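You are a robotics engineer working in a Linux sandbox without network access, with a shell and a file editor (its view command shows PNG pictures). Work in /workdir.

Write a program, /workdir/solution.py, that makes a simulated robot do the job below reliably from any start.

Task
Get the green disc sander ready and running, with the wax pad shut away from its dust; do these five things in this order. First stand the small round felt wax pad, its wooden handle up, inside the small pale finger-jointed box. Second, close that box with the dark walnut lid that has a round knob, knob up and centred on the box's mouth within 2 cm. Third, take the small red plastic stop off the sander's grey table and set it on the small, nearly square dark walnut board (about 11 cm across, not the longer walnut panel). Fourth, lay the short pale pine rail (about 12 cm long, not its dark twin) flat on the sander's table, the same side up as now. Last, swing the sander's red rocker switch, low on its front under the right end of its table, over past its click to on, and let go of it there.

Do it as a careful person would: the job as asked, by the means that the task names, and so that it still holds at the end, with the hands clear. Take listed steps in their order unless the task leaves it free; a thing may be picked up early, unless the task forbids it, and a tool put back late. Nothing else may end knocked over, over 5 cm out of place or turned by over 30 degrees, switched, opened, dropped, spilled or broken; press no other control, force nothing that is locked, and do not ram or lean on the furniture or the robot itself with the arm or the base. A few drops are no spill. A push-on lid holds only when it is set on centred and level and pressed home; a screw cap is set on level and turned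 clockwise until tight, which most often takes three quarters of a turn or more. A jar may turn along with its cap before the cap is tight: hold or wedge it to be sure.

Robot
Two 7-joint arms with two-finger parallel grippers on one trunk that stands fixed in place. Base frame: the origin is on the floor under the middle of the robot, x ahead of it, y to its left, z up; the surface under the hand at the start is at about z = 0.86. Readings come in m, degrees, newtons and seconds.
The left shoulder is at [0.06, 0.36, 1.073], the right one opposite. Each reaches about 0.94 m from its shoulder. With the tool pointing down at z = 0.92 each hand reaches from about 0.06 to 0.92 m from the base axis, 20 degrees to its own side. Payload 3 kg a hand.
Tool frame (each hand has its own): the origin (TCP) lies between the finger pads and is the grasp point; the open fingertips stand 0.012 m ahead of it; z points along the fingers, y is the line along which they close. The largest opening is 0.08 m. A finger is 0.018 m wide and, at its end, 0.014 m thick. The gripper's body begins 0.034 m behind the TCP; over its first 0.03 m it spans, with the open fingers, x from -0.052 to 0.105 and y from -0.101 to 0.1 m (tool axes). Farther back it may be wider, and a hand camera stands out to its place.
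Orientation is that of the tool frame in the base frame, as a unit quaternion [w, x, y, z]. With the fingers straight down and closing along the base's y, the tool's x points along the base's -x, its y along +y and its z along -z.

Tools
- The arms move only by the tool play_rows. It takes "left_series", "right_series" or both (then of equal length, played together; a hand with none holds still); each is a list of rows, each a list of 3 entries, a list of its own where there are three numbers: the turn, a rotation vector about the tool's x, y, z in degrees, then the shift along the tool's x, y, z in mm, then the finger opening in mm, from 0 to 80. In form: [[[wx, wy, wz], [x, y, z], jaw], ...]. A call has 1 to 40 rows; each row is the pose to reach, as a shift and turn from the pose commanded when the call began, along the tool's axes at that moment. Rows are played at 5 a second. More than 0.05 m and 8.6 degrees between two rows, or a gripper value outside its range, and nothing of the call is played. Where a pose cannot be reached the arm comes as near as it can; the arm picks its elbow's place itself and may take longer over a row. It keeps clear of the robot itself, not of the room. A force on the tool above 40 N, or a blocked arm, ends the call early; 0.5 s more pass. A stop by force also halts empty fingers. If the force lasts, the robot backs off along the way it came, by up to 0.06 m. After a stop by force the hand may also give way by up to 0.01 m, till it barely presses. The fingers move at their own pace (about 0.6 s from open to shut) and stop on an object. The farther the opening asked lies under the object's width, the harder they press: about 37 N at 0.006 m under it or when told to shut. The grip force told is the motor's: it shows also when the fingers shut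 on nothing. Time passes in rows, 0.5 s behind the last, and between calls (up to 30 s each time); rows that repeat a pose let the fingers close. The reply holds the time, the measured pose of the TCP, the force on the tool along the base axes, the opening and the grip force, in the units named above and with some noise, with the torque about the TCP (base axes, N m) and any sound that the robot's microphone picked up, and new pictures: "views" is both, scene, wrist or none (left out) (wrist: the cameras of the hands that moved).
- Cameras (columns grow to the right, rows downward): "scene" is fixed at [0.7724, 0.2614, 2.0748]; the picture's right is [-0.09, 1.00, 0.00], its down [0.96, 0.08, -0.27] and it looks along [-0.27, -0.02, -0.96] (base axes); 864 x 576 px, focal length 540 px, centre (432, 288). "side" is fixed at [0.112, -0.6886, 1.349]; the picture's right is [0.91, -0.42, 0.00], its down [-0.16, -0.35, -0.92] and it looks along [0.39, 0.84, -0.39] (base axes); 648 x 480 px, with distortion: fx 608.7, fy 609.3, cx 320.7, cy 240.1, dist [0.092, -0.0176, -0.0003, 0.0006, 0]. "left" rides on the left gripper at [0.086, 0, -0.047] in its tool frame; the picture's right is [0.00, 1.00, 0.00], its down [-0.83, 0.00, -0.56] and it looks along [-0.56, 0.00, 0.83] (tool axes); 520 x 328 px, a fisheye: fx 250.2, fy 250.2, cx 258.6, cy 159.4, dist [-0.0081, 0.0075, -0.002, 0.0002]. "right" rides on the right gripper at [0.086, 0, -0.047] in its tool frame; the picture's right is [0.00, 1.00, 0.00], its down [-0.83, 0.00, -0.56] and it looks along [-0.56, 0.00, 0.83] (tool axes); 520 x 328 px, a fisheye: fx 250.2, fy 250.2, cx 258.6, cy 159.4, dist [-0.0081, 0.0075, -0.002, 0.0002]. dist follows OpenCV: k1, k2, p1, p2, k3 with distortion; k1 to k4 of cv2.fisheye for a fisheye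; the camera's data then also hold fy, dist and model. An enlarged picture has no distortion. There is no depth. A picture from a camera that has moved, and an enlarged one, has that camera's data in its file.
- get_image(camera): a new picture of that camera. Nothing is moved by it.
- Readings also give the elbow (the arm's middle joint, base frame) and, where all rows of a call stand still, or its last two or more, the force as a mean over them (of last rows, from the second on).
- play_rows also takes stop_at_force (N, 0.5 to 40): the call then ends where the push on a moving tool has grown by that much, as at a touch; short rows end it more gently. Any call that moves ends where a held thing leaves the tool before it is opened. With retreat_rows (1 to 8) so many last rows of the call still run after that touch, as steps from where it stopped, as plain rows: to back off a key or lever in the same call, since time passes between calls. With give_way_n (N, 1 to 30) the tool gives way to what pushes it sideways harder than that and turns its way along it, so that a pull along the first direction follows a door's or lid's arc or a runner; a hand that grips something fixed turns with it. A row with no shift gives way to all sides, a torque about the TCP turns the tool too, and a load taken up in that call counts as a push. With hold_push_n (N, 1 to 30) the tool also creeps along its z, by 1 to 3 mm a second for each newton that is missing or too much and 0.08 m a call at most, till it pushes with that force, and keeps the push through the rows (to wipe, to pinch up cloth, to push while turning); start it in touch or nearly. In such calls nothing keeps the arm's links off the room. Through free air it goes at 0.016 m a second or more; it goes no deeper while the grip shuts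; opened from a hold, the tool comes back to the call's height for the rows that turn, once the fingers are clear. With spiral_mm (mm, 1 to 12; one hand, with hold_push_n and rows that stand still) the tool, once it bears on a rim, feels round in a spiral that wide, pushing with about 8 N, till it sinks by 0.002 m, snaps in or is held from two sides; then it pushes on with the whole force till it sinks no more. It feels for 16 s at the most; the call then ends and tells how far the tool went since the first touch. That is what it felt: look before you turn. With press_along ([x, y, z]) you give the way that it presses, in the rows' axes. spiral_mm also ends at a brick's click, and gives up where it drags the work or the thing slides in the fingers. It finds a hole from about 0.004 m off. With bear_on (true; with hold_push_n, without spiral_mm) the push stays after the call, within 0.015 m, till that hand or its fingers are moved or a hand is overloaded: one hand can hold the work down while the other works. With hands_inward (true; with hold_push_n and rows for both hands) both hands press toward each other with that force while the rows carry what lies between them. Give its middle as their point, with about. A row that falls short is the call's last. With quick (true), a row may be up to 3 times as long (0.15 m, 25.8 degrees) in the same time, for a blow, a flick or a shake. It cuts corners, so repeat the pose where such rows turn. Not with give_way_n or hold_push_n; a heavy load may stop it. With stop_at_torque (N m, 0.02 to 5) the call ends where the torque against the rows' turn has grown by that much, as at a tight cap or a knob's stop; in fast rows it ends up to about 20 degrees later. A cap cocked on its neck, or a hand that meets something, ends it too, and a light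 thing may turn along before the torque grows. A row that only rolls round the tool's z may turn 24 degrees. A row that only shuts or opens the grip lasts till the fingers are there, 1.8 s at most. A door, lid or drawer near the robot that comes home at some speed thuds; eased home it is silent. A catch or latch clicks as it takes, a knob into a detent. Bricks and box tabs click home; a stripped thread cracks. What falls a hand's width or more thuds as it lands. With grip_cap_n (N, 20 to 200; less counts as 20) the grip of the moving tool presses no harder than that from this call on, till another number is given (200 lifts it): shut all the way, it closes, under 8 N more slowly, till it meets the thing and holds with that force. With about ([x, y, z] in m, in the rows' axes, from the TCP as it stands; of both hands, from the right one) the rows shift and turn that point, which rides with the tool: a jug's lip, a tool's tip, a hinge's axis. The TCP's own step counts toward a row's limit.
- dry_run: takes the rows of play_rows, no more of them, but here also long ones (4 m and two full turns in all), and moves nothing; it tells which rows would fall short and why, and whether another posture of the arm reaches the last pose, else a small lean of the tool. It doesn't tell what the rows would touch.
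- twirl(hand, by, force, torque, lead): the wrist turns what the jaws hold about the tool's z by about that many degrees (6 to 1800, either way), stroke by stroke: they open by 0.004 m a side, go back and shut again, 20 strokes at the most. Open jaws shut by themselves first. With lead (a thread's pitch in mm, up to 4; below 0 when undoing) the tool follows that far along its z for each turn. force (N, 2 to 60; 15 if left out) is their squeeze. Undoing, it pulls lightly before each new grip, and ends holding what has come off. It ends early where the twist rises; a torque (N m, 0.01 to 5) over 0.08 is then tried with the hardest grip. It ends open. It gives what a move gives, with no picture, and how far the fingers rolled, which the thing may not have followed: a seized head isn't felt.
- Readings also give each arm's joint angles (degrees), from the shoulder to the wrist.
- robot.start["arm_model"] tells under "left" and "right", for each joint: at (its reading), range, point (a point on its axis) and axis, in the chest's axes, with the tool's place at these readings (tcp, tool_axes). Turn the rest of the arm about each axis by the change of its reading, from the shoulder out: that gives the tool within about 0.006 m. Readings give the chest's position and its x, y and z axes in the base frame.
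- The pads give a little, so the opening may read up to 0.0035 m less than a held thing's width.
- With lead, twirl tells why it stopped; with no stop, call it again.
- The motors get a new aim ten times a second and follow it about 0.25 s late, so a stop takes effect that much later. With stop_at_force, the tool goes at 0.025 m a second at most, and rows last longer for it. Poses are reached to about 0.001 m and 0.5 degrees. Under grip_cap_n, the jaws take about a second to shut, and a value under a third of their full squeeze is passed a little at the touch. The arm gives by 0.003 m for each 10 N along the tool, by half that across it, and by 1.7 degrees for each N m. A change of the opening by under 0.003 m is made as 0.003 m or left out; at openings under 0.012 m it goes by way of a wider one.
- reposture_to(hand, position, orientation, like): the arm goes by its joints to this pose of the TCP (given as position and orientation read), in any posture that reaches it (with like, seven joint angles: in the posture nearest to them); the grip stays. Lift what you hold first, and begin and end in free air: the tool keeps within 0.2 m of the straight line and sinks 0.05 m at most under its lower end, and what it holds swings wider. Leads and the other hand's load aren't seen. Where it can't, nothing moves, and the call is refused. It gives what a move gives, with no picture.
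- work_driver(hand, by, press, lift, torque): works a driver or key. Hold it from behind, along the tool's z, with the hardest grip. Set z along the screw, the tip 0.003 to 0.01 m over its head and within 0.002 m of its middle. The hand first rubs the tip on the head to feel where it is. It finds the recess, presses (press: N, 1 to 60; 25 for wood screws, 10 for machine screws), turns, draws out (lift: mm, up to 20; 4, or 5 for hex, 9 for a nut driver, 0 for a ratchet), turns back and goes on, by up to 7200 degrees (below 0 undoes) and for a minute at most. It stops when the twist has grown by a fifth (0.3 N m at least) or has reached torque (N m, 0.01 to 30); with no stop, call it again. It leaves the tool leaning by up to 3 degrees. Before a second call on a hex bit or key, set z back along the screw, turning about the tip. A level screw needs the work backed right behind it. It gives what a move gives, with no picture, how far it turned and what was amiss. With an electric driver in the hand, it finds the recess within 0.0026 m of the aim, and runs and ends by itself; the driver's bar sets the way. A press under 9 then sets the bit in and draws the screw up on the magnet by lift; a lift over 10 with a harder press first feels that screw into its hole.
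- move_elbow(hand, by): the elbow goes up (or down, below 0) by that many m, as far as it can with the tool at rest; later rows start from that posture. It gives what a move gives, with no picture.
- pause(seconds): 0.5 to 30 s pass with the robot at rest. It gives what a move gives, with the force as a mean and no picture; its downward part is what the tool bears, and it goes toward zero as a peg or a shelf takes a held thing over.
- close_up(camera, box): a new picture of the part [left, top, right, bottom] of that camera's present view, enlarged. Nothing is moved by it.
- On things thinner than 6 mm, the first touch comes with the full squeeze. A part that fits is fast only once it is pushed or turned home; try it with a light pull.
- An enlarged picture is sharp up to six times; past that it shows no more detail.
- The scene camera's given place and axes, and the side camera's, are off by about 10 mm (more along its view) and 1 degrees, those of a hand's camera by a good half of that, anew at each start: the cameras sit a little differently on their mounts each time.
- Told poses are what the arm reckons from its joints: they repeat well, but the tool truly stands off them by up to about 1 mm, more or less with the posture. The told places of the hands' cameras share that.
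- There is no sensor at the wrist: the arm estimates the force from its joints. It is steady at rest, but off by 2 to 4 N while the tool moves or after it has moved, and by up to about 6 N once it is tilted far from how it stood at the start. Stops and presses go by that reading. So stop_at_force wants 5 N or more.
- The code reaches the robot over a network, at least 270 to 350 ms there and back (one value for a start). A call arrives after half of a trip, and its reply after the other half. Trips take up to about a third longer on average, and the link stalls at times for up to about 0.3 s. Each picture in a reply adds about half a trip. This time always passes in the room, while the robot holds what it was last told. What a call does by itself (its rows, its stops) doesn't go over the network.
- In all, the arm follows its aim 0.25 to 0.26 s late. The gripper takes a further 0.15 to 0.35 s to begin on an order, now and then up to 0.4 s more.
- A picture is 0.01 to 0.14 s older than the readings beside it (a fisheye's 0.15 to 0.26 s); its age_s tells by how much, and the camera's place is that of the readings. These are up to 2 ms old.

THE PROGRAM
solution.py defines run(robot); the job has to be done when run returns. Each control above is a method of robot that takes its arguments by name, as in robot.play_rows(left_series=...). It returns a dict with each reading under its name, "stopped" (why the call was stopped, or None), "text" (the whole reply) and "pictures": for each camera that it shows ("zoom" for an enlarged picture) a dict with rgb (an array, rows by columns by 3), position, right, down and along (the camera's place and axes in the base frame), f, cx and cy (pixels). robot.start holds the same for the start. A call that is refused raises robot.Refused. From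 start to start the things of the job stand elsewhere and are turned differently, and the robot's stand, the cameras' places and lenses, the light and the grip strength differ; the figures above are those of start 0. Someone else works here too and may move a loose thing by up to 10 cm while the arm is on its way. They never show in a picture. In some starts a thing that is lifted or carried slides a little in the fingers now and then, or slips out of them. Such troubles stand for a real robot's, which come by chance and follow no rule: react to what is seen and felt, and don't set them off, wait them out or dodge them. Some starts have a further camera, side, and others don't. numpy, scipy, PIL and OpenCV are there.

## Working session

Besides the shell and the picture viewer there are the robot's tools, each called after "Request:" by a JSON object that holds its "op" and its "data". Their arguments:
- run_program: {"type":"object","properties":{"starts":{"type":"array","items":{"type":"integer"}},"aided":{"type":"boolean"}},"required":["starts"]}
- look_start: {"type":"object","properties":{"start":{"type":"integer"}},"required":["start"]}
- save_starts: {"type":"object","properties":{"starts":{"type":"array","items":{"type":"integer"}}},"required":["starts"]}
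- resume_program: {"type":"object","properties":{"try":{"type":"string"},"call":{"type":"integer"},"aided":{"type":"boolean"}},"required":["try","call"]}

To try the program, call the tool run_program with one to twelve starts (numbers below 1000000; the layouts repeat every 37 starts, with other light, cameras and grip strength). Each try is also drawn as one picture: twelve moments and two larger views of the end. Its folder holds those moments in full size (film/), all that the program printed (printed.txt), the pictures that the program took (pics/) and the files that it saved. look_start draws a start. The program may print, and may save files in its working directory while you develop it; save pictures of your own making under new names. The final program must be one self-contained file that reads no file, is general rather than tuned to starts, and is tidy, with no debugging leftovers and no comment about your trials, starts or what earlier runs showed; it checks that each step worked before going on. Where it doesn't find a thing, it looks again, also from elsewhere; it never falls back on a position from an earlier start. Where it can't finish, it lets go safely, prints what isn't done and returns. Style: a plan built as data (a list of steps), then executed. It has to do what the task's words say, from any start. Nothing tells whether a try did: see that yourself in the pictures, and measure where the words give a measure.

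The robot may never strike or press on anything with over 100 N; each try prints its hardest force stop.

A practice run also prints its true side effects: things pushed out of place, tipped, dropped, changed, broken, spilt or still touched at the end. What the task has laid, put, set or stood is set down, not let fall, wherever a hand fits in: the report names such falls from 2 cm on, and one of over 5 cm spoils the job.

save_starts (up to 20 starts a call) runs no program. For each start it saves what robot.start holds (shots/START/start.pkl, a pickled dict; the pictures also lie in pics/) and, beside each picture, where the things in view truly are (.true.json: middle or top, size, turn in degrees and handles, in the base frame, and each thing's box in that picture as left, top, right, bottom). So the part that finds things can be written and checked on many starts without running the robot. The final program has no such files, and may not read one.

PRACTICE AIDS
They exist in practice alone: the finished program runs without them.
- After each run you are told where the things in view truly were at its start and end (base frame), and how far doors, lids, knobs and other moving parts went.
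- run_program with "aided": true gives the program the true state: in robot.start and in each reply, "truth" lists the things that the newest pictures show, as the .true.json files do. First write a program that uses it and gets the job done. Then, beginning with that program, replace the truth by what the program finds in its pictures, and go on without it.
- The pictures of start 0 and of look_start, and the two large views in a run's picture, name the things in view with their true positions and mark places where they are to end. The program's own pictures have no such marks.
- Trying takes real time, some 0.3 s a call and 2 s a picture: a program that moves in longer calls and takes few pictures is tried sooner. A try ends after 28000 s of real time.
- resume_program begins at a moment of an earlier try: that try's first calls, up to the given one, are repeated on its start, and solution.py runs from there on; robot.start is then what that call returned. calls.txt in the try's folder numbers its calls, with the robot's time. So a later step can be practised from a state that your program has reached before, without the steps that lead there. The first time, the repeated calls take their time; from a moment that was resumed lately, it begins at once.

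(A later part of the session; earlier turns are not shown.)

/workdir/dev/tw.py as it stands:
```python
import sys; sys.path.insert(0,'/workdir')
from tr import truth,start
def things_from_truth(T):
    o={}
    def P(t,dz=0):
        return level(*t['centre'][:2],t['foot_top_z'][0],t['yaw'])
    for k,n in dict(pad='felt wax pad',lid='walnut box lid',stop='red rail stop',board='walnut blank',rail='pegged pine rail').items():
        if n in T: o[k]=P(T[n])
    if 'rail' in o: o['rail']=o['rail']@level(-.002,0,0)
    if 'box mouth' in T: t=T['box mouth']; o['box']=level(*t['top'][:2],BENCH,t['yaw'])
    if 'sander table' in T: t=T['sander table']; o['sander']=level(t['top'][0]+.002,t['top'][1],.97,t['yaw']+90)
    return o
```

```bash
cd /workdir && cat src/d_see.py src/e_plan.py
```

```text
# ---------------------------------------------------------------- the things' outlines

def solid_edges(solid, step):
    """Samples of a solid's edges: points, and the normals of the two faces that meet there."""
    axes, samples = np.eye(3), []
    if solid.round:
        around = np.linspace(0, 2 * np.pi, max(20, int(2 * np.pi * solid.half[0] / step)), endpoint=False)
        for angle, end in itertools.product(around, (-1, 1)):
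            out = np.array([np.cos(angle), np.sin(angle), 0])
            samples.append(((out + end * UP) * solid.half, out, end * UP))
    else:
        for along, one, other in itertools.product(range(3), (-1, 1), (-1, 1)):
            a, b = one * axes[along - 1], other * axes[along - 2]
            count = max(2, int(2 * solid.half[along] / step))
            samples += [((a + b + share * axes[along]) * solid.half, a, b)
                        for share in np.linspace(-1, 1, count + 2)[1:-1]]
    points, a, b = np.moveaxis(np.array(samples), 1, 0)
    return solid.pose.place(points), a @ solid.pose.axes.T, b @ solid.pose.axes.T


@functools.cache
def ridges(name):
    """The outward edges of a thing's shape, as solid_edges tells them."""
    shape, kept = SHAPES[name], []
    for solid in shape[:DRAWN_SOLIDS.get(name)]:
        points, a, b = solid_edges(solid, np.ptp(SKINS[name], axis=0).max() ** 0.5 * 0.015)
        probes = points + 0.001 * np.array([a + b, a - b, b - a])
        free = np.all([other.distance(probes) > 0 for other in shape], axis=(0, 1))
        kept.append(np.array([points, a, b])[:, free])
    return np.concatenate(kept, 1)


def in_sight(points, eye, solids):
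    """Which points the solids leave visible from the eye."""
    rays = eye - points
    rays /= np.linalg.norm(rays, axis=1, keepdims=True)
    probes = points + np.geomspace(0.002, 0.2, 22)[:, None, None] * rays
    visible = np.ones(len(points), bool)
    for solid in solids:
        if solid.distance(probes[::3, ::7]).min(initial=1) < 0.06:
            visible &= solid.distance(probes).min(0) > -0.0002
    return visible


def outline(name, pose, eye, others=()):
    """The edges of a thing that show from the eye: points, tangents and whether each is a rim
    against the background rather than a crease between two of its faces."""
    points, a, b = ridges(name)
    points, a, b = pose.place(points), a @ pose.axes.T, b @ pose.axes.T
    facing = np.array([np.sum((eye - points) * normal, 1) > 0 for normal in (a, b)])
    shown = facing.any(0)
    parts = [(points[shown], np.cross(a, b)[shown], ~facing.all(0)[shown])]
    own = [solid.moved(pose) for solid in SHAPES[name]]
    for drum in (solid for solid in own[:DRAWN_SOLIDS.get(name)] if solid.round):
        axis, toward = drum.pose.axes[:, 2], eye - drum.pose.at
        aside = np.cross(axis, toward)
        if np.linalg.norm(aside) > 0.4 * np.linalg.norm(toward):
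            spine = drum.pose.at + np.arange(0.002 - drum.half[2], drum.half[2], 0.003)[:, None] * axis
            for sign in (-1, 1):
                flank = spine + sign * drum.half[0] * aside / np.linalg.norm(aside)
                parts.append((flank, np.tile(axis, (len(spine), 1)), np.ones(len(spine), bool)))
    points, tangents, rims = map(np.concatenate, zip(*parts))
    visible = in_sight(points, eye, [*own, *others])
    return points[visible], tangents[visible], rims[visible]


# ---------------------------------------------------------------- fitting a shape to pictures

SLIDE = np.eye(6)[[0, 1, 5]]
TUMBLE = np.eye(6)
SCATTER = np.vstack([np.zeros(6), qmc.Halton(6, seed=0).random(400) * 2 - 1])
BIN = 0.5
CONTRAST = {"stop": (0.6, 0.6, 0)}


def nudged(name, pose, twist):
    """The pose after a small twist: a shift, and a turn given as the travel of the thing's ends."""
    middle = pose.place(MIDDLES[name])
    spin = Rotation.from_rotvec(twist[3:] / RADII[name]).as_matrix()
    return Pose(middle + twist[:3] + spin @ (pose.at - middle), spin @ pose.axes)


def edge_evidence(name, pose, view, others, freedom, spread):
    """For each edge sample in view: the picture's edge strength in bins across it, the same
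    blurred to suit the spread, and how many bins each free motion moves the sample per metre."""
    points, tangents, _ = outline(name, pose, view.at, others)
    pixels = view.project(points)
    along = view.project(points + 0.001 * tangents) - pixels
    scale = view.focal[0] / np.linalg.norm(pose.at - view.at)
    length = np.linalg.norm(along, axis=1)
    keep = view.sample(view.usable, points[None])[1][0] & (length > 0.0003 * scale) if len(points) else []
    if np.sum(keep) < 8:
        return None
    points, pixels, along = points[keep], pixels[keep], along[keep] / length[keep, None]
    across = along[:, ::-1] * (1, -1)
    reach = int((2.5 * spread * scale + 5) / BIN)
    line = (pixels[:, None] + BIN * np.arange(-reach, reach + 1)[:, None] * across[:, None]).astype(np.float32)
    tones = sum(cv2.remap(view.tones, line + shift * along[:, None].astype(np.float32), None, cv2.INTER_LINEAR,
                          borderMode=cv2.BORDER_REPLICATE) for shift in (-1.5, 0, 1.5)) / 3
    slope = np.linalg.norm(np.gradient(tones, BIN, axis=1) * CONTRAST.get(name, 1), axis=2)
    strength = slope ** 2 / (0.05 ** 2 + ndimage.maximum_filter1d(slope, 11, axis=1) ** 2)
    blurred = ndimage.gaussian_filter1d(strength, max(0.5, 0.15 * spread * scale / BIN), axis=1)
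    local = pose.local(points)
    moves = [np.sum((view.project(nudged(name, pose, 0.001 * twist).place(local)) - pixels) * across, 1)
             for twist in freedom]
    return strength[:, reach - 1:reach + 2].max(1), blurred, np.array(moves) / (0.001 * BIN)


def fit(name, pose, views, others=(), freedom=SLIDE, spreads=(0.005, 0.002, 0.001)):
    """Moves a shape until its edges lie on those in the pictures.

    Returns the pose, and the share of its outline that the pictures bear out."""
    support = 0.0
    for spread in spreads:
        evidence = [edge_evidence(name, pose, view, others, freedom, spread) for view in views]
        evidence = [part for part in evidence if part is not None]
        if not evidence:
            return pose, 0.0
        support = np.concatenate([strength for strength, _, _ in evidence]).mean()
        middle = np.zeros(len(freedom))
        for scatter in spread * np.geomspace(1.5, 0.15, len(freedom) + 1):
            tries = middle + scatter * SCATTER[:, :len(freedom)]
            scores = 0
            for _, blurred, moves in evidence:
                count, bins = blurred.shape
                index = np.clip(tries @ moves + bins / 2, 0, bins - 1).astype(int)
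                scores += blurred[np.arange(count), index].sum(1)
            middle = tries[np.argmax(scores * (1 - 0.01 * np.sum((tries / spread) ** 2, 1)))]
        pose = nudged(name, pose, middle @ freedom)
    return pose, support


def colour_match(name, pose, views, others=()):
    """How well the pictures show the thing's colours where it would be."""
    matches = []
    for colour, spots in SPOTS[name].items():
        points, values = pose.place(np.array(spots) / 1000), []
        for view in views:
            likeness, seen = view.sample(view.likeness(colour), points[None])
            values.extend(likeness[0][seen[0] & in_sight(points, view.at, others)])
        if values:
            matches.append(np.mean(values))
    return np.prod(matches) ** (1 / len(matches)) if matches else 0.0


# ---------------------------------------------------------------- finding things

LAYER = 0.004


class Relief:
    """What several views agree on, in level layers over a part of the bench."""

    def __init__(self, views, grid):
        self.views, self.grid, self.layers = views, grid, {}

    def layer(self, z, colour=None):
        """The mean likeness to a colour at this height, or else the mean edge there: a complex
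        number with the edge's strength and twice the angle of its normal."""
        key = round((z - BENCH) / LAYER), colour
        if key not in self.layers:
            points, total, count = self.grid.points(BENCH + key[0] * LAYER), 0, 0.2
            for view in self.views:
                values, seen = view.sample(view.likeness(colour) if colour else view.tones, points)
                if colour is None:
                    down, right = (cv2.Sobel(values, cv2.CV_32F, j, 1 - j, scale=1 / 8) for j in (0, 1))
                    aa, ab, bb = (np.einsum("ijk,ijk->ij", *pair)
                                  for pair in ((down, down), (down, right), (right, right)))
                    values = (aa - bb + 2j * ab) / (aa + bb + 0.035 ** 2)
                seen &= view.steep(points, 56 if len(self.views) > 1 else 80)
                total, count = total + values * seen, count + seen
            self.layers[key] = np.pad(total / count, self.MARGIN)
        return self.layers[key]

    MARGIN = 110

    def spotted(self, name, lie, count):
        """The likeliest places and turns of a thing that lies like this on some surface."""
        best, yaws = np.zeros(self.grid.shape), np.zeros(self.grid.shape)
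        rows, columns = self.grid.shape
        points, tangents, _ = outline(name, lie, lie.at + 0.3 * UP)
        flat = np.flatnonzero(np.abs(tangents[:, 2]) < 0.7)
        flat = flat[np.linspace(0, len(flat) - 1, min(70, len(flat))).astype(int)]
        period = SYMMETRY[name] if lie.tilt < 1 else 360
        for yaw in np.arange(0, period, max(5, np.degrees(0.003 / RADII[name]))):
            spin, colours = turn("z", yaw), 1.0
            for colour, spots in SPOTS[name].items():
                spots = lie.place(np.array(spots) / 1000) @ spin.T
                colours *= sum(self.layer(z, colour)[i:i + rows, j:j + columns]
                               for (i, j), z in zip(self.offsets(spots), spots[:, 2])) / len(spots)
            colours **= 1 / len(SPOTS[name])
            here = np.nonzero(colours > max(0.15, 0.4 * colours.max()))
            spun, along = points[flat] @ spin.T, tangents[flat] @ spin.T
            edges = -sum((self.layer(z)[here[0] + i, here[1] + j] * complex(x, -y) ** 2).real
                         for (i, j), z, (x, y, _) in zip(self.offsets(spun), spun[:, 2], along)) / len(flat)
            score = edges * np.sqrt(colours[here])
            yaws[here] = np.where(score > best[here], yaw, yaws[here])
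            best[here] = np.maximum(score, best[here])
        peaks = np.argwhere((best > 0) & (best == ndimage.maximum_filter(best, 9)))
        peaks = sorted(map(tuple, peaks), key=lambda cell: -best[cell])[:count]
        return [level(*self.grid.place(cell, 0), yaws[cell]) @ lie for cell in peaks]

    def offsets(self, points):
        return np.round(points[:, :2] / self.grid.step).astype(int) + self.MARGIN

# ---------------------------------------------------------------- planning

SIDES = {"left": 1, "right": -1}
CARRY_FLOOR = BENCH + 0.08


def tool(at, yaw=0.0, lean=0.0, roll=0.0):
    """A tool pose, from pointing down; a positive lean points it toward its camera's side."""
    return Pose(np.array(at, float), turn("ZYX", (yaw, lean, roll)) @ TOOL_DOWN)


def shoulder(side):
    return np.array([0.06, 0.36 * SIDES[side], 1.073])


def unwind(side, twist):
    """The angle among twist's full turns that the wrist's last joint can take."""
    return wrap(twist + 45 * SIDES[side]) - 45 * SIDES[side]


def angles(side, pose):
    yaw, lean, roll = Rotation.from_matrix(pose.axes @ TOOL_DOWN).as_euler("ZYX", degrees=True)
    x, y, _ = pose.at - shoulder(side)
    bearing = np.degrees(np.arctan2(y, x))
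    return np.array([bearing + unwind(side, yaw - bearing), lean, roll])


def wrist(side, pose):
    """The wrist's middle, and the direction from there to the tool's axis."""
    z = pose.axes[:, 2]
    knuckle = pose.at - 0.207 * z
    outward = knuckle - shoulder(side)
    outward -= (outward @ z) * z
    outward /= np.linalg.norm(outward)
    return knuckle - 0.088 * outward, outward


def strain(side, pose):
    """How awkward a tool pose is for an arm; infinite where it is out of reach."""
    x, _, z = pose.axes.T
    middle, outward = wrist(side, pose)
    stretch = np.linalg.norm(middle - shoulder(side))
    twist = unwind(side, np.degrees(np.arctan2(np.cross(outward, x) @ z, -outward @ x)))
    wound = abs(twist + 45 * SIDES[side])
    if not 0.215 < stretch < 0.713 or wound > 152:
        return np.inf
    return (ramp(stretch, 0.685, 0.70) + ramp(stretch, 0.27, 0.24) + ramp(wound, 125, 145)
            + 0.5 * (twist / 180) ** 2)


def forearm(side, pose):
    """The middles of balls of 6 cm radius that stand for the wrist and the forearm."""
    middle, outward = wrist(side, pose)
    z = pose.axes[:, 2]
    back = shoulder(side) - middle
    back /= np.linalg.norm(back)
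    bulge = 0.07 * SIDES[side] * np.cross(z, outward)
    return middle + np.array([0.088 * outward + 0.05 * z, 0.088 * outward, 0 * z, bulge,
                              bulge + 0.08 * back, 0.5 * bulge + 0.17 * back + 0.02 * UP])


def ramp(value, free, costly):
    """A penalty that starts at `free`, is 1 at `costly` and grows with the square."""
    return max(0.0, (value - free) / (costly - free)) ** 2


def trace(side, stations, step, degrees=8.0):
    """Poses along straight legs through the stations, the first station left out."""
    poses = []
    for a, b in zip(stations, stations[1:]):
        start, end = angles(side, a), angles(side, b)
        count = max(1, int(np.ceil(max(np.linalg.norm(b.at - a.at) / step,
                                       np.abs(end - start).sum() / degrees))))
        poses += [tool(a.at + (b.at - a.at) * k / count, *(start + (end - start) * k / count))
                  for k in range(1, count + 1)]
    return poses


@dataclass(frozen=True, eq=False)
class Grip:
    """A way to hold a thing: the tool's pose in the thing's frame, and the thing's width there."""
    tool: Pose
    width: float
    cost: float = 0.0
    spare: float = 0.014

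    @property
    def opening(self):
        return self.width + self.spare


class Room:
    """What a hand has to keep clear of while it handles the thing `name`."""

    def __init__(self, things, clutter, name=None):
        self.solids = solids_of(things, [name]) + [BENCH_TOP]
        self.clutter, self.name = clutter, name

    def gap(self, pose, opening, grip=None):
        """The hand's clearance; fingers and a held thing may come closer to what is under them."""
        low = pose.place(finger_skin(round(opening * 1000)))
        gap = min(clearance(pose.place(PALM), self.solids), clearance(low + 0.009 * UP, self.solids))
        if grip is not None:
            held = (pose @ grip.tool.inverse()).place(SKINS[self.name][::3])
            gap = min(gap, clearance(held + 0.012 * UP, self.solids) + 0.003)
        return gap

    def crowding(self, pose, opening):
        """How awkward it is for the hand to be here; infinite where it would touch."""
        palm = pose.place(PALM)
        lowest = palm[:, 2].min() - BENCH
        gap = self.gap(pose, opening) if lowest > 0.012 else 0
        if gap < 0.004:
            return np.inf
        hand = np.concatenate([palm, pose.place(finger_skin(round(opening * 1000)))])
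        return ramp(gap, 0.011, 0.008) + ramp(lowest, 0.04, 0.028) + self.clutter.cost(hand)

    def effort(self, side, pose):
        """How awkward it is for an arm to hold its hand here; infinite where it cannot."""
        cost = strain(side, pose)
        if cost == np.inf:
            return cost
        balls = forearm(side, pose)
        gap = clearance(balls, self.solids, 0.12) - 0.06
        return cost + ramp(gap, 0.045, 0.03) + self.clutter.cost(balls - 0.08 * UP) if gap > 0.008 else np.inf

    def passable(self, side, stations, opening, grip, margin, step=0.025):
        return all(self.effort(side, pose) < np.inf and self.gap(pose, opening, grip) > margin
                   for pose in trace(side, stations, step, 14))

    def way_out(self, side, pose, grip):
        """Stations from a grasp or set-down pose up to where the thing can be carried about."""
        foot = (pose @ grip.tool.inverse()).place(SKINS[self.name])[:, 2].min()
        rise = max(CARRY_FLOOR - foot, 0.045)
        across = np.cross(pose.axes[:, 1], UP)
        ways = []
        for slant, length in ((0, 0), (25, 0.04), (50, 0.03), (50, 0.06), (80, 0.03), (80, 0.05)):
            for sign in (1, -1) if slant else (1,):
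                leg = length * (np.cos(np.radians(slant)) * UP + sign * np.sin(np.radians(slant)) * across)
                stations = [pose] + [pose.shifted(leg)] * bool(slant) + [pose.shifted([*leg[:2], rise])]
                poses = trace(side, stations, 0.008)
                if all(strain(side, p) < np.inf for p in poses):
                    gap = min(min(self.gap(p, grip.opening), self.gap(p, grip.width, grip)) for p in poses)
                    ways.append((ramp(gap, 0.011, 0.008) + slant / 50 if gap > 0.004 else np.inf, stations))
            if ways and min(cost for cost, _ in ways) < 0.5 + slant / 50:
                break
        return min(ways, key=lambda way: way[0], default=(np.inf, None))

    def route(self, side, start, end, opening, grip=None):
        """The shortest of some simple ways through free air, or None."""
        def raised(pose, z):
            return pose.shifted((z - pose.at[2]) * UP)

        middle = tool((start.at + end.at) / 2, *(angles(side, start) + angles(side, end)) / 2)
        ways = [[start, end]]
        for top in max(start.at[2], end.at[2]) + np.array([0, 0.03, 0.06, 0.1, 0.15, 0.22]):
            ways.append([start, raised(start, top), raised(end, top), end])
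            for back in (0, 0.07, 0.15, -0.1):
                via = raised(middle, top).shifted([-back, 0, 0])
                ways += [[start, via, end], [start, raised(start, top), via, end],
                         [start, via, raised(end, top), end]]
        ways.sort(key=lambda way: sum(np.linalg.norm(b.at - a.at) for a, b in zip(way, way[1:])))
        margin = min(0.02, *(self.gap(pose, opening, grip) - 0.002 for pose in (start, end)))
        return next((way for way in ways if self.passable(side, way, opening, grip, margin)), None)


@dataclass(frozen=True, eq=False)
class Transfer:
    """A planned move of a thing; `lift` and `lower` both run from the surface upward."""
    side: str
    grip: Grip
    goal: Pose
    lift: list
    lower: list
    cost: float


def transfers(room, pose, grips, goals, sides=tuple(SIDES), limit=25.0):
    """Yields ways to move the room's thing from its pose to one of the goals, the best first.

    The search is best-first: each stage adds to a candidate's cost, and dearer checks are made
    only while the candidate is still the cheapest."""
    known = {}

    def once(function, hand, *more):
        key = (function.__name__, *np.round(hand.at, 3), *np.round(hand.axes[:, :2].ravel(), 2), *more)
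        if key not in known:
            known[key] = function(hand, *more)
        return known[key]

    def pick(cost, side, grip):
        hand = pose @ grip.tool
        cost = grip.cost + room.effort(side, hand)
        yield cost + once(room.crowding, hand, grip.opening), leave, side, grip

    def leave(cost, side, grip):
        more, lift = room.way_out(side, pose @ grip.tool, grip)
        for goal, penalty in goals if more < np.inf else ():
            yield cost + more + penalty, put, side, grip, lift, goal

    def put(cost, side, grip, lift, goal):
        hand = goal @ grip.tool
        more = room.effort(side, hand)
        if more < np.inf and abs(hand.axes[2, 1]) < 0.3:
            yield cost + more + once(room.crowding, hand, grip.opening), arrive, side, grip, lift, goal

    def arrive(cost, side, grip, lift, goal):
        more, lower = room.way_out(side, goal @ grip.tool, grip)
        yield cost + more, None, side, grip, goal, lift, lower

    order = itertools.count()
    queue = [(grip.cost + strain(side, pose @ grip.tool), next(order), pick, side, grip)
             for grip in grips for side in sides]
    heapq.heapify(queue)
    while queue and queue[0][0] < limit:
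        cost, _, stage, *rest = heapq.heappop(queue)
        if stage is None:
            yield Transfer(*rest, cost)
        else:
            for cost, *rest in stage(cost, *rest):
                heapq.heappush(queue, (cost, next(order), *rest))


def grips_at(pose, point, closing, width, cost=0.0, spare=0.014, leans=range(-50, 51, 10)):
    """Grips that close along a direction on a point (both in the thing's frame), at several leans.

    The point is raised where the fingertips would come too near the surface under the thing."""
    closing = pose.axes @ closing
    if abs(closing[2]) > 0.3:
        return
    yaw = np.degrees(np.arctan2(-closing[0], closing[1]))
    for flip, lean in itertools.product((0, 180), leans):
        hand = tool(pose.place(point), yaw + flip, lean)
        dip = 0.012 * np.cos(np.radians(lean)) + 0.009 * abs(np.sin(np.radians(lean)))
        hand = hand.shifted(max(0, pose.at[2] + 0.0025 + dip - hand.at[2]) * UP)
        yield Grip(pose.inverse() @ hand, width, cost + (lean / 30) ** 2, spare)


def heading(degrees):
    return turn("z", degrees)[:, 0]


def pad_grips(pose):
    for yaw, (z, cost) in itertools.product(range(0, 180, 15), ((0.039, 0), (0.045, 1.5))):
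        yield from grips_at(pose, (0, 0, z), heading(yaw - pose.yaw), 0.028, cost)


def lid_grips(pose):
    for yaw in range(0, 180, 15):
        yield from grips_at(pose, (0, 0, 0.027), heading(yaw), 0.018, 0.3 * abs(wrap(yaw, 180)) / 90,
                            spare=0.02, leans=range(-30, 31, 10))


def stop_grips(pose):
    for askew in (0, -10, 10, -20, 20, -30, 30, -40, 40):
        cos, sin = np.cos(np.radians(askew)), abs(np.sin(np.radians(askew)))
        for point, yaw, width, depth in (((0, 0.004, 0), 0, 0.032, 0.028), ((-0.005, 0, 0), 90, 0.028, 0.032)):
            yield from grips_at(pose, np.array(point) * (askew == 0), heading(yaw + askew),
                                width * cos + depth * sin, abs(askew) / 4, spare=0.011)


def rail_grips(pose):
    for along in np.arange(-0.04, 0.041, 0.01):
        yield from grips_at(pose, (along, 0, 0.016), heading(90), 0.045, (along / 0.03) ** 2,
                            leans=range(-40, 41, 10))


def in_box(things):
    box = things["box"]
    return [(box @ level(along, 0, 0.005, yaw), abs(along) / 0.02)
            for along in (0, -0.02, 0.02) for yaw in range(0, 360, 15)]


def on_box(things):
    return [(things["box"] @ level(0, 0, 0.056, yaw), 0) for yaw in (0, 180)]


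def on_board(things):
    board = things["board"]
    x, y, _ = shoulder("left") - board.at
    inward = board.local(board.at + [x, y, 0]) / np.hypot(x, y)
    return [(board @ level(*(near * inward[:2]), 0.016, yaw), (near / 0.015) ** 2)
            for near in (0, 0.012, 0.024) for yaw in range(0, 360, 15)]


def on_table(things):
    """Places where the rail lies wholly on the sander's table, clear of the disc.

    The palm has to pass the disc's guard, so the useful ones are toward the table's ends."""
    goals = []
    for side, askew, inset, end in itertools.product((1, -1), (0, 7, 14, 21), (0.004, 0.01), (90, -90)):
        cos, sin = np.cos(np.radians(askew)), np.sin(np.radians(askew))
        x = -0.048 + 0.004 + 0.0225 * cos + 0.055 * sin
        y = 0.1 - inset - 0.055 * cos - 0.0225 * sin
        goals.append((things["sander"] @ level(x, side * y, 0, end + side * askew),
                      (askew / 25) ** 2 + 0.3 * (inset < 0.005)))
    return goals


ROCKER = np.array([0.038, -0.121, -0.046])
ROCKER_TRAVEL = 0.006


def fingertip(axes, opening, ahead):
    """The foremost spot of the lowest fingertip, from the TCP."""
    lowest = -np.sign(axes[2, 1])
    corners = block((-0.009, 0.009), lowest * (opening / 2 + np.array([0.014, 0 if opening else -0.014])),
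                    (0.01, 0.01)).reshape(-1, 3) @ axes.T
    weight = np.exp(corners @ ahead / 0.004)
    spot = weight @ corners / weight.sum()
    return spot + ahead * ((corners @ ahead).max() - spot @ ahead)


def presses(room, sander):
    """Yields ways to push the rocker's upper half in with a fingertip, the best first.

    Each is a side, an opening and the stations from free air to the first touch."""
    ahead = sander.axes[:, 0]

    def touch(attitude, opening, flip):
        pitch, lean, spin, aside = attitude
        axes = sander.axes @ turn("xy", (lean, -pitch)) @ turn("z", spin + flip) @ TOOL_DOWN
        return Pose(sander.place(ROCKER + (0, aside / 5000, 0)) - fingertip(axes, opening, ahead), axes)

    def cost(attitude, side, opening, flip):
        first = touch(attitude, opening, flip)
        near, deepest = first.shifted(-0.007 * ahead), first.shifted(ROCKER_TRAVEL * ahead)
        effort = room.effort(side, deepest)
        if effort == np.inf or clearance(deepest.place(PALM[::7]), room.solids) < -0.002:
            return 1000
        gap = min(clearance(near.place(PALM), room.solids), clearance(deepest.place(PALM), room.solids),
                  clearance(deepest.place(finger_skin(round(opening * 1000))), room.solids) + 0.008)
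        return (0.3 * effort + ramp(gap, 0.014, 0.011) + ramp(attitude[0], 12, 5) + (attitude[3] / 30) ** 2
                + room.clutter.cost(near.place(PALM)))

    attitudes = list(itertools.product(range(10, 61, 15), range(5, 36, 10), (-20, 0, 20), (-20,)))
    options = []
    for hand in itertools.product(SIDES, (0.0, 0.08), (90, -90)):
        start = np.array(min(attitudes, key=lambda attitude: cost(attitude, *hand)), float)
        if cost(start, *hand) < 1000:
            simplex = start + np.vstack([np.zeros(4), np.diag([6, 5, 8, 10])])
            best = minimize(cost, start, hand, "Nelder-Mead", options={"initial_simplex": simplex, "maxfev": 70})
            options.append((best.fun, *hand[:2], touch(best.x, *hand[1:])))
    for _, side, opening, first in sorted(options, key=lambda option: option[0]):
        near = first.shifted(-0.007 * ahead)
        for away in (UP, (UP - first.axes[:, 2]) / 2, -first.axes[:, 2]):
            stations = [near.shifted(0.11 * away), near]
            if room.passable(side, stations, opening, None, 0.75 * min(room.gap(near, opening), 0.008), 0.008):
                yield side, opening, stations + [first]
                break
```

```bash
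cd /workdir && cat src/f_arm.py dev/aid1.py dev/lib.py dev/p5.py dev/p6.py
```

```text
# ---------------------------------------------------------------- the arms

class Setback(Exception):
    """Something didn't go as planned; the step may be tried again."""


OPEN, SHUT = 0.08, 0.0
EASY_POSTURE = {"left": [-3, -25, -21, 112, -9, 92, -23], "right": [-6, -25, -19, 112, -8, 92, -24]}


class Arm:
    """One arm of the robot. Both arms share the dict of the latest readings."""

    def __init__(self, robot, readings, side):
        self.robot, self.readings, self.side = robot, readings, side
        self.rest = tool((0.42, 0.58 * SIDES[side], 1.28))
        self.jaw = OPEN

    def call(self, control, **arguments):
        reply = getattr(self.robot, control)(**arguments)
        self.readings.update(reply)
        return reply

    @property
    def pose(self):
        w, x, y, z = self.readings[f"{self.side}_orientation"]
        return Pose(np.array(self.readings[f"{self.side}_position"], float),
                    Rotation.from_quat([x, y, z, w]).as_matrix())

    @property
    def width(self):
        return self.readings[f"{self.side}_width"]

    def series(self, poses):
        back = self.pose.inverse()
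        return {f"{self.side}_series": [
            [Rotation.from_matrix(step.axes).as_rotvec(degrees=True).tolist(), (1000 * step.at).tolist(),
             float(1000 * min(self.jaw, OPEN))] for step in (back @ pose for pose in poses)]}

    def follow(self, stations, step=0.03, force=None):
        """Moves through the stations; returns why the arm stopped early, or None."""
        poses = []
        for leg in zip([self.pose, *stations], stations):
            poses += trace(self.side, leg, step, 7) + [leg[1]]
        guard = {} if force is None else {"stop_at_force": force}
        for first in range(0, len(poses), 22):
            stopped = self.call("play_rows", **self.series(poses[first:first + 22]), **guard)["stopped"]
            if stopped:
                return stopped
        return None

    def go(self, stations, step=0.03, force=None):
        """Moves through the stations, and insists on arriving."""
        stopped = self.follow(stations, step, force)
        if stopped:
            raise Setback(f"the {self.side} arm was stopped: {stopped}")
        miss = stations[-1].inverse() @ self.pose
        if np.linalg.norm(miss.at) > 0.006 or Rotation.from_matrix(miss.axes).magnitude() > 0.06:
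            raise Setback(f"the {self.side} arm fell short")

    def reaches(self, stations):
        poses = trace(self.side, [self.pose, *stations], 0.25, 60)[:40]
        return "fall short" not in self.robot.dry_run(**self.series(poses))["text"]

    def set_jaw(self, opening):
        self.jaw = opening
        self.call("play_rows", **self.series([self.pose] * 3))

    def ease_posture(self):
        """At the rest pose, undoes whatever drift the elbow has gathered."""
        posture = EASY_POSTURE[self.side]
        if np.abs(np.subtract(self.readings[f"{self.side}_joint angles"], posture)).max() > 30:
            with contextlib.suppress(self.robot.Refused):
                self.call("reposture_to", hand=self.side, position=self.rest.at.tolist(),
                          orientation=[0, 0, 1, 0], like=posture)
import pickle,sys
LOG=[]
_f=open('detail.txt','w')
say=print
def print(*a):
    say(*a,file=_f,flush=True)

class NoC:
    def cost(s,p): return 0
NAMES=dict(pad='felt wax pad',lid='walnut box lid',stop='red rail stop',board='walnut blank',rail='pegged pine rail',box='box mouth',sander='sander table')
def things_from_truth(L):
    T={}
    for t in L: T.setdefault(t['name'],t)
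    o={}
    for k in ('pad','lid','stop','board','rail'):
        if NAMES[k] in T: t=T[NAMES[k]]; o[k]=level(*t['centre'][:2],t['foot_top_z'][0],t['yaw'])
    if 'rail' in o: o['rail']=o['rail']@level(-.002,0,0)
    if 'box mouth' in T: t=T['box mouth']; o['box']=level(*t['top'][:2],BENCH,t['yaw'])
    if 'sander table' in T: t=T['sander table']; o['sander']=level(t['top'][0]+.002,t['top'][1],.97,t['yaw']+90)
    return o
CAM_AX=np.array([[0,1,0],[-.8267,0,-.5626],[-.5626,0,.8267]]).T
def run(robot):
    R=dict(robot.start); arms={s:Arm(robot,R,s) for s in SIDES}; things=things_from_truth(R['truth'])
    oc=Arm.call
    def call(self,control,**a):
        r=oc(self,control,**a)
        if r.get('stopped'): print('   STOP',r['stopped'][:70],r[self.side+'_contact_force'])
        if 'ound' in r['text'] or 'heard' in r['text']: print('   TEXT',[l for l in r['text'].split('\n') if 'ound' in l or 'heard' in l])
        return r
    Arm.call=call
    def look(cam,tag):
        r=arms['left'].call('get_image',camera=cam)
        LOG.append(dict(tag=tag,cam=cam,pic=r['pictures'][cam],jaw=arms[cam].width if cam in arms else 0,held=held[0],state={k:v for k,v in R.items() if k not in('pictures','arm_model')}))
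        new=things_from_truth(r['truth']); moved={}
        for k,p in new.items():
            if k in things and k!=held[0]:
                d=np.linalg.norm(p.at-things[k].at)
                if d>.003: print('  ',tag,'MOVED',k,np.round((p.at-things[k].at)*1000),round(wrap(p.yaw-things[k].yaw)),'t',R['t']); moved[k]=d
            things[k]=p
        return moved
    def tinfo(k):
        return [{a:b for a,b in t.items() if a in('centre','yaw','tilt','now')} for t in R['truth'] if t['name']==NAMES.get(k,k)]
    held=[None]
    def travel(arm,goal,name=None,grip=None):
        room=Room(things,NoC(),name if grip else None)
        way=room.route(arm.side,arm.pose,goal,grip.width if grip else arm.jaw,grip)
        if way is None: raise Setback('no route')
        arm.go(way[1:])
    def park(arm):
        if np.linalg.norm(arm.pose.at-arm.rest.at)>.02: travel(arm,arm.rest); arm.ease_posture()
    try:
        for a in arms.values(): park(a)
        look('scene','survey')
        for side,poses in (('right',[(.40,-.33,0,25),(.38,-.08,35,20),(.55,-.05,25,12),(.62,-.22,-25,-3),(.56,-.42,0,8)]),('left',[(.40,.48,0,25),(.38,.22,-35,20),(.62,.2,-25,5),(.66,.42,25,-3),(.58,.62,0,8)])):
            for x,y,yaw,lean in poses:
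                p=tool((0,0,0),yaw,lean); p=p.shifted(np.array([x,y,1.28])-p.place([.086,0,-.047]))
                if strain(side,p)>3: print('strain',side,x,y,strain(side,p)); continue
                travel(arms[side],p); look(side,'survey')
            park(arms[side])
        for name,gr,goal,dest in (('pad',pad_grips,in_box,'box'),('lid',lid_grips,on_box,'box'),('stop',stop_grips,on_board,'board'),('rail',rail_grips,on_table,'sander')):
          for attempt in range(3):
            try:
                for k in range(4):
                    room=Room(things,NoC(),name)
                    T=next((t for t in transfers(room,things[name],list(gr(things[name])),goal(things)) if room.route(t.side,t.lift[-1],t.lower[-1],t.grip.width,t.grip)),None)
                    if T is None: print('NOPLAN',name); return
                    arm=arms[T.side]; park(arms['left' if T.side=='right' else 'right'])
                    print(name,T.side,round(T.cost,1),angles(T.side,T.lift[0]).round(),angles(T.side,T.lower[0]).round(),'t',R['t'])
                    arm.jaw=OPEN
                    travel(arm,T.lift[-1])
                    if name not in look(T.side,'hover_'+name): break
                arm.set_jaw(T.grip.opening)
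                arm.go(T.lift[::-1][1:],.01,12)
                if name in look(T.side,'at_'+name):
                    arm.go(T.lift[1:],.01); continue
                arm.set_jaw(SHUT); held[0]=name
                print('   grip',arm.width,R[T.side+'_finger_force'],'want',T.grip.width,R[T.side+'_contact_force'])
                arm.go(T.lift[1:],.01); look(T.side,'lifted_'+name)
                print('   lifted',arm.width,tinfo(name),np.round(((arm.pose@T.grip.tool.inverse()).at-things[name].at)*1000,1))
                travel(arm,T.lower[-1],name,T.grip)
                mv=look(T.side,'over_'+name)
                print('   over',arm.width,tinfo(name),np.round(((arm.pose@T.grip.tool.inverse()).at-things[name].at)*1000,1))
                if dest in mv:
                    print('DEST MOVED'); room=Room(things,NoC(),name)
                    best=min(((room.effort(T.side,g@T.grip.tool)+room.crowding(g@T.grip.tool,T.grip.opening)+c+abs(wrap(g.yaw-T.goal.yaw))/90,g) for g,c in goal(things)),key=lambda o:o[0])
                    T=replace(T,goal=best[1],lower=room.way_out(T.side,best[1]@T.grip.tool,T.grip)[1]); travel(arm,T.lower[-1],name,T.grip); look(T.side,'over2_'+name)
                arm.go(T.lower[::-1][1:-1]+[T.lower[0].shifted(.012*UP)],.01,12)
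                st=arm.follow([T.lower[0].shifted(-.005*UP)],.002,6)
                print('   down',np.round((arm.pose.at-T.lower[0].at)*1000,1),R[T.side+'_contact_force'])
                if name=='lid' and (arm.pose.at-T.lower[0].at)[2]>.002:
                    r=arm.call('play_rows',**arm.series([arm.pose]*3),hold_push_n=8,spiral_mm=4,press_along=(arm.pose.axes.T@-UP).tolist())
                    print('   SPIRAL',np.round((arm.pose.at-T.lower[0].at)*1000,1),r['text'][-350:].replace('\n','|'))
                arm.set_jaw(T.grip.opening); held[0]=None; things[name]=T.goal
                arm.go(T.lower[1:],.01); arm.jaw=OPEN; arm.go([arm.pose.shifted(.02*UP)]); look(T.side,'after_'+name)
                print('   after',tinfo(name),'goal',T.goal.at.round(3),round(T.goal.yaw),R[T.side+'_joint angles'])
                break
            except Setback as e:
                print('SETBACK',e,arm.width,R['t'],R['text'][-300:]); held[0]=None
                look(arm.side,'setback_'+name); print(tinfo(name),arm.pose.at)
                arm.jaw=OPEN if arm.width<.005 else arm.jaw
                arm.follow([arm.pose.shifted(.05*UP)]); look(arm.side,'setback2_'+name); print(tinfo(name))
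                if any(t['tilt']>20 for t in tinfo(name)) or arm.jaw==SHUT: return
        room=Room(things,NoC())
        side,op,st=next(presses(room,things['sander'])); arm=arms[side]; park(arms['left' if side=='right' else 'right'])
        print('switch',side,op,angles(side,st[0]).round(),arm.reaches(st))
        travel(arm,st[0]); look(side,'hover_switch'); arm.set_jaw(op)
        arm.go([st[1]],.01,12); look(side,'near_switch')
        for d in (0,.002,.004,.006,.008):
            s=arm.follow([st[2].shifted([d,0,0])],.002,20); 
            r=arm.call('get_image',camera=side)
            print('   push',d,np.round((arm.pose.at-st[2].at)*1000,1),R[side+'_contact_force'],tinfo('sander switch'))
            if s or (tinfo('sander switch') and tinfo('sander switch')[0]['now']>8): break
        arm.go([st[1],st[0]],.01); look(side,'after_switch'); park(arm); look('scene','end'); print(R['t'])
    finally:
        pickle.dump(LOG,open('log.pkl','wb'))
import sys,pickle,glob,time; sys.path.insert(0,'/workdir/dev')
from mont import mont
for _f in sorted(glob.glob('/workdir/src/[a-y]_*.py')): exec(compile(open(_f).read(),_f,'exec'))
CAM_AX=np.array([[0,1,0],[-.8267,0,-.5626],[-.5626,0,.8267]]).T
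def mkview(c,p,opening=.08,mount=np.zeros(6)):
    hid=np.zeros((0,3))
    if c in('left','right'):
        A=np.array([p['right'],p['down'],p['along']]).T; R=A@CAM_AX.T
        hid=Pose(np.array(p['position'])-R@[.086,0,-.047],R).place(np.r_[finger_skin(round(opening*1000)),PALM_FACE])
    return View(c,p,mount,hid)

import os
exec(open('/workdir/dev/tw.py').read())
def tdict(L):
    T={}
    for t in L: T.setdefault(t['name'],t)
    return T
def loadrun(d):
    L=pickle.load(open(d+'/log.pkl','rb'))
    if not os.path.exists(d+'/mount.pkl'):
        V=[mkview(l['cam'],l['pic'],l['jaw']) for l in L if l['tag']=='survey']
        t=time.time(); m,n=calibrate(V,Grid((.15,-.6),(1.05,.85),.0018)); print(d,n,round(time.time()-t,1),{c:(np.round(v[:3]*1000,1).tolist(),np.round(np.degrees(v[3:]),2).tolist()) for c,v in m.items() if c!='scene'})
        pickle.dump(m,open(d+'/mount.pkl','wb'))
    m=pickle.load(open(d+'/mount.pkl','rb'))
    for l in L:
        l['view']=mkview(l['cam'],l['pic'],l['jaw'],m[l['cam']]); l['T']=tdict(l['state']['truth']); l['things']=things_from_truth(l['T'])
    return L
RUNS=sorted(d for d in glob.glob('/workdir/runs/0*') if d.split('/')[-1][:3] in('009','010'))
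exec(open('/workdir/dev/lib.py').read())
for d in RUNS[int(sys.argv[1])::2]:
    L=loadrun(d); s=int(d.split('start')[1]); th=things_from_truth(truth(s)); V=[l['view'] for l in L if l['tag']=='survey']
    R=Relief(V,WORKSPACE); o=f'{s:2d}'; t=time.time(); found={}
    for n in ('sander','box','lid','board','rail','pad','stop'):
        C=R.spotted(n,level(0,0,.97 if n in('sander','stop') else BENCH),6); F=[]; ot=solids_of(found)
        for k,c in enumerate(C):
            p,q=fit(n,c,V,ot); cm=colour_match(n,p,V,ot); F.append((q*cm**.3,q,cm,k,p))
        F.sort(key=lambda f:-f[0]); b=F[0]; found[n]=b[4]; e=np.linalg.norm(b[4].at-th[n].at)*1000; ey=abs(wrap(b[4].yaw-th[n].yaw,SYMMETRY[n]))
        sec=next((f for f in F if np.linalg.norm(f[4].at-b[4].at)>.02),(0,0,0))
        o+=f' |{n[:3]} {"!!" if e>3.5 or ey>5 else ""}{e:.1f} k{b[3]} {b[1]:.2f},{b[2]:.2f}/{sec[1]:.2f},{sec[2]:.2f}'
    print(o.replace('0.','.'),round(time.time()-t),flush=True)
exec(open('/workdir/dev/lib.py').read())
def heights(views,grid):
    levels=BENCH+np.r_[0:.07:.005,.07:.28:.01]; best=np.zeros(grid.shape,np.float32); H=np.zeros(grid.shape,np.float32)
    for z in levels:
        P=grid.points(z); tot=0; sq=0; n=0
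        for v in views:
            im,seen=v.sample(v.tones,P); seen=(seen&v.steep(P,58)).astype(np.float32)
            g=blur(im,.6)-blur(im,2.0); g[...,1:]*=.6
            e=np.einsum('ijk,ijk->ij',g,g); w=seen/np.sqrt(blur(e,1.5)+.015**2)
            tot=tot+g*w[...,None]; sq=sq+e*w*w; n=n+seen
        c=blur(np.einsum('ijk,ijk->ij',tot,tot)-sq,1.3)/(blur(n*(n-1),1.3)+3)
        if z==BENCH: c=c*1.25+.03; c0=c
        H[c>best]=z-BENCH; best=np.maximum(best,c)
    return H,best,c0
ims=[];ims2=[]
for d in (RUNS[0],RUNS[2],RUNS[7]):
    L=loadrun(d); V=[l['view'] for l in L if l['tag']=='survey']; g=Grid((.2,-.55),(1.1,.85),.003)
    t=time.time(); H,c,c0=heights(V,g); print(time.time()-t)
    im=cv2.applyColorMap(np.clip(H/.12*255,0,255).astype(np.uint8),cv2.COLORMAP_TURBO); im[c<.3]=255; im[(c<.3)&(c0>.13)]=160
    ims+=[im]; ims2+=[V[0].sample(V[0].rgb,g.points(BENCH))[0][:,:,::-1].copy()]
mont(ims+ims2,'/workdir/pics/a.png',3,380)
```

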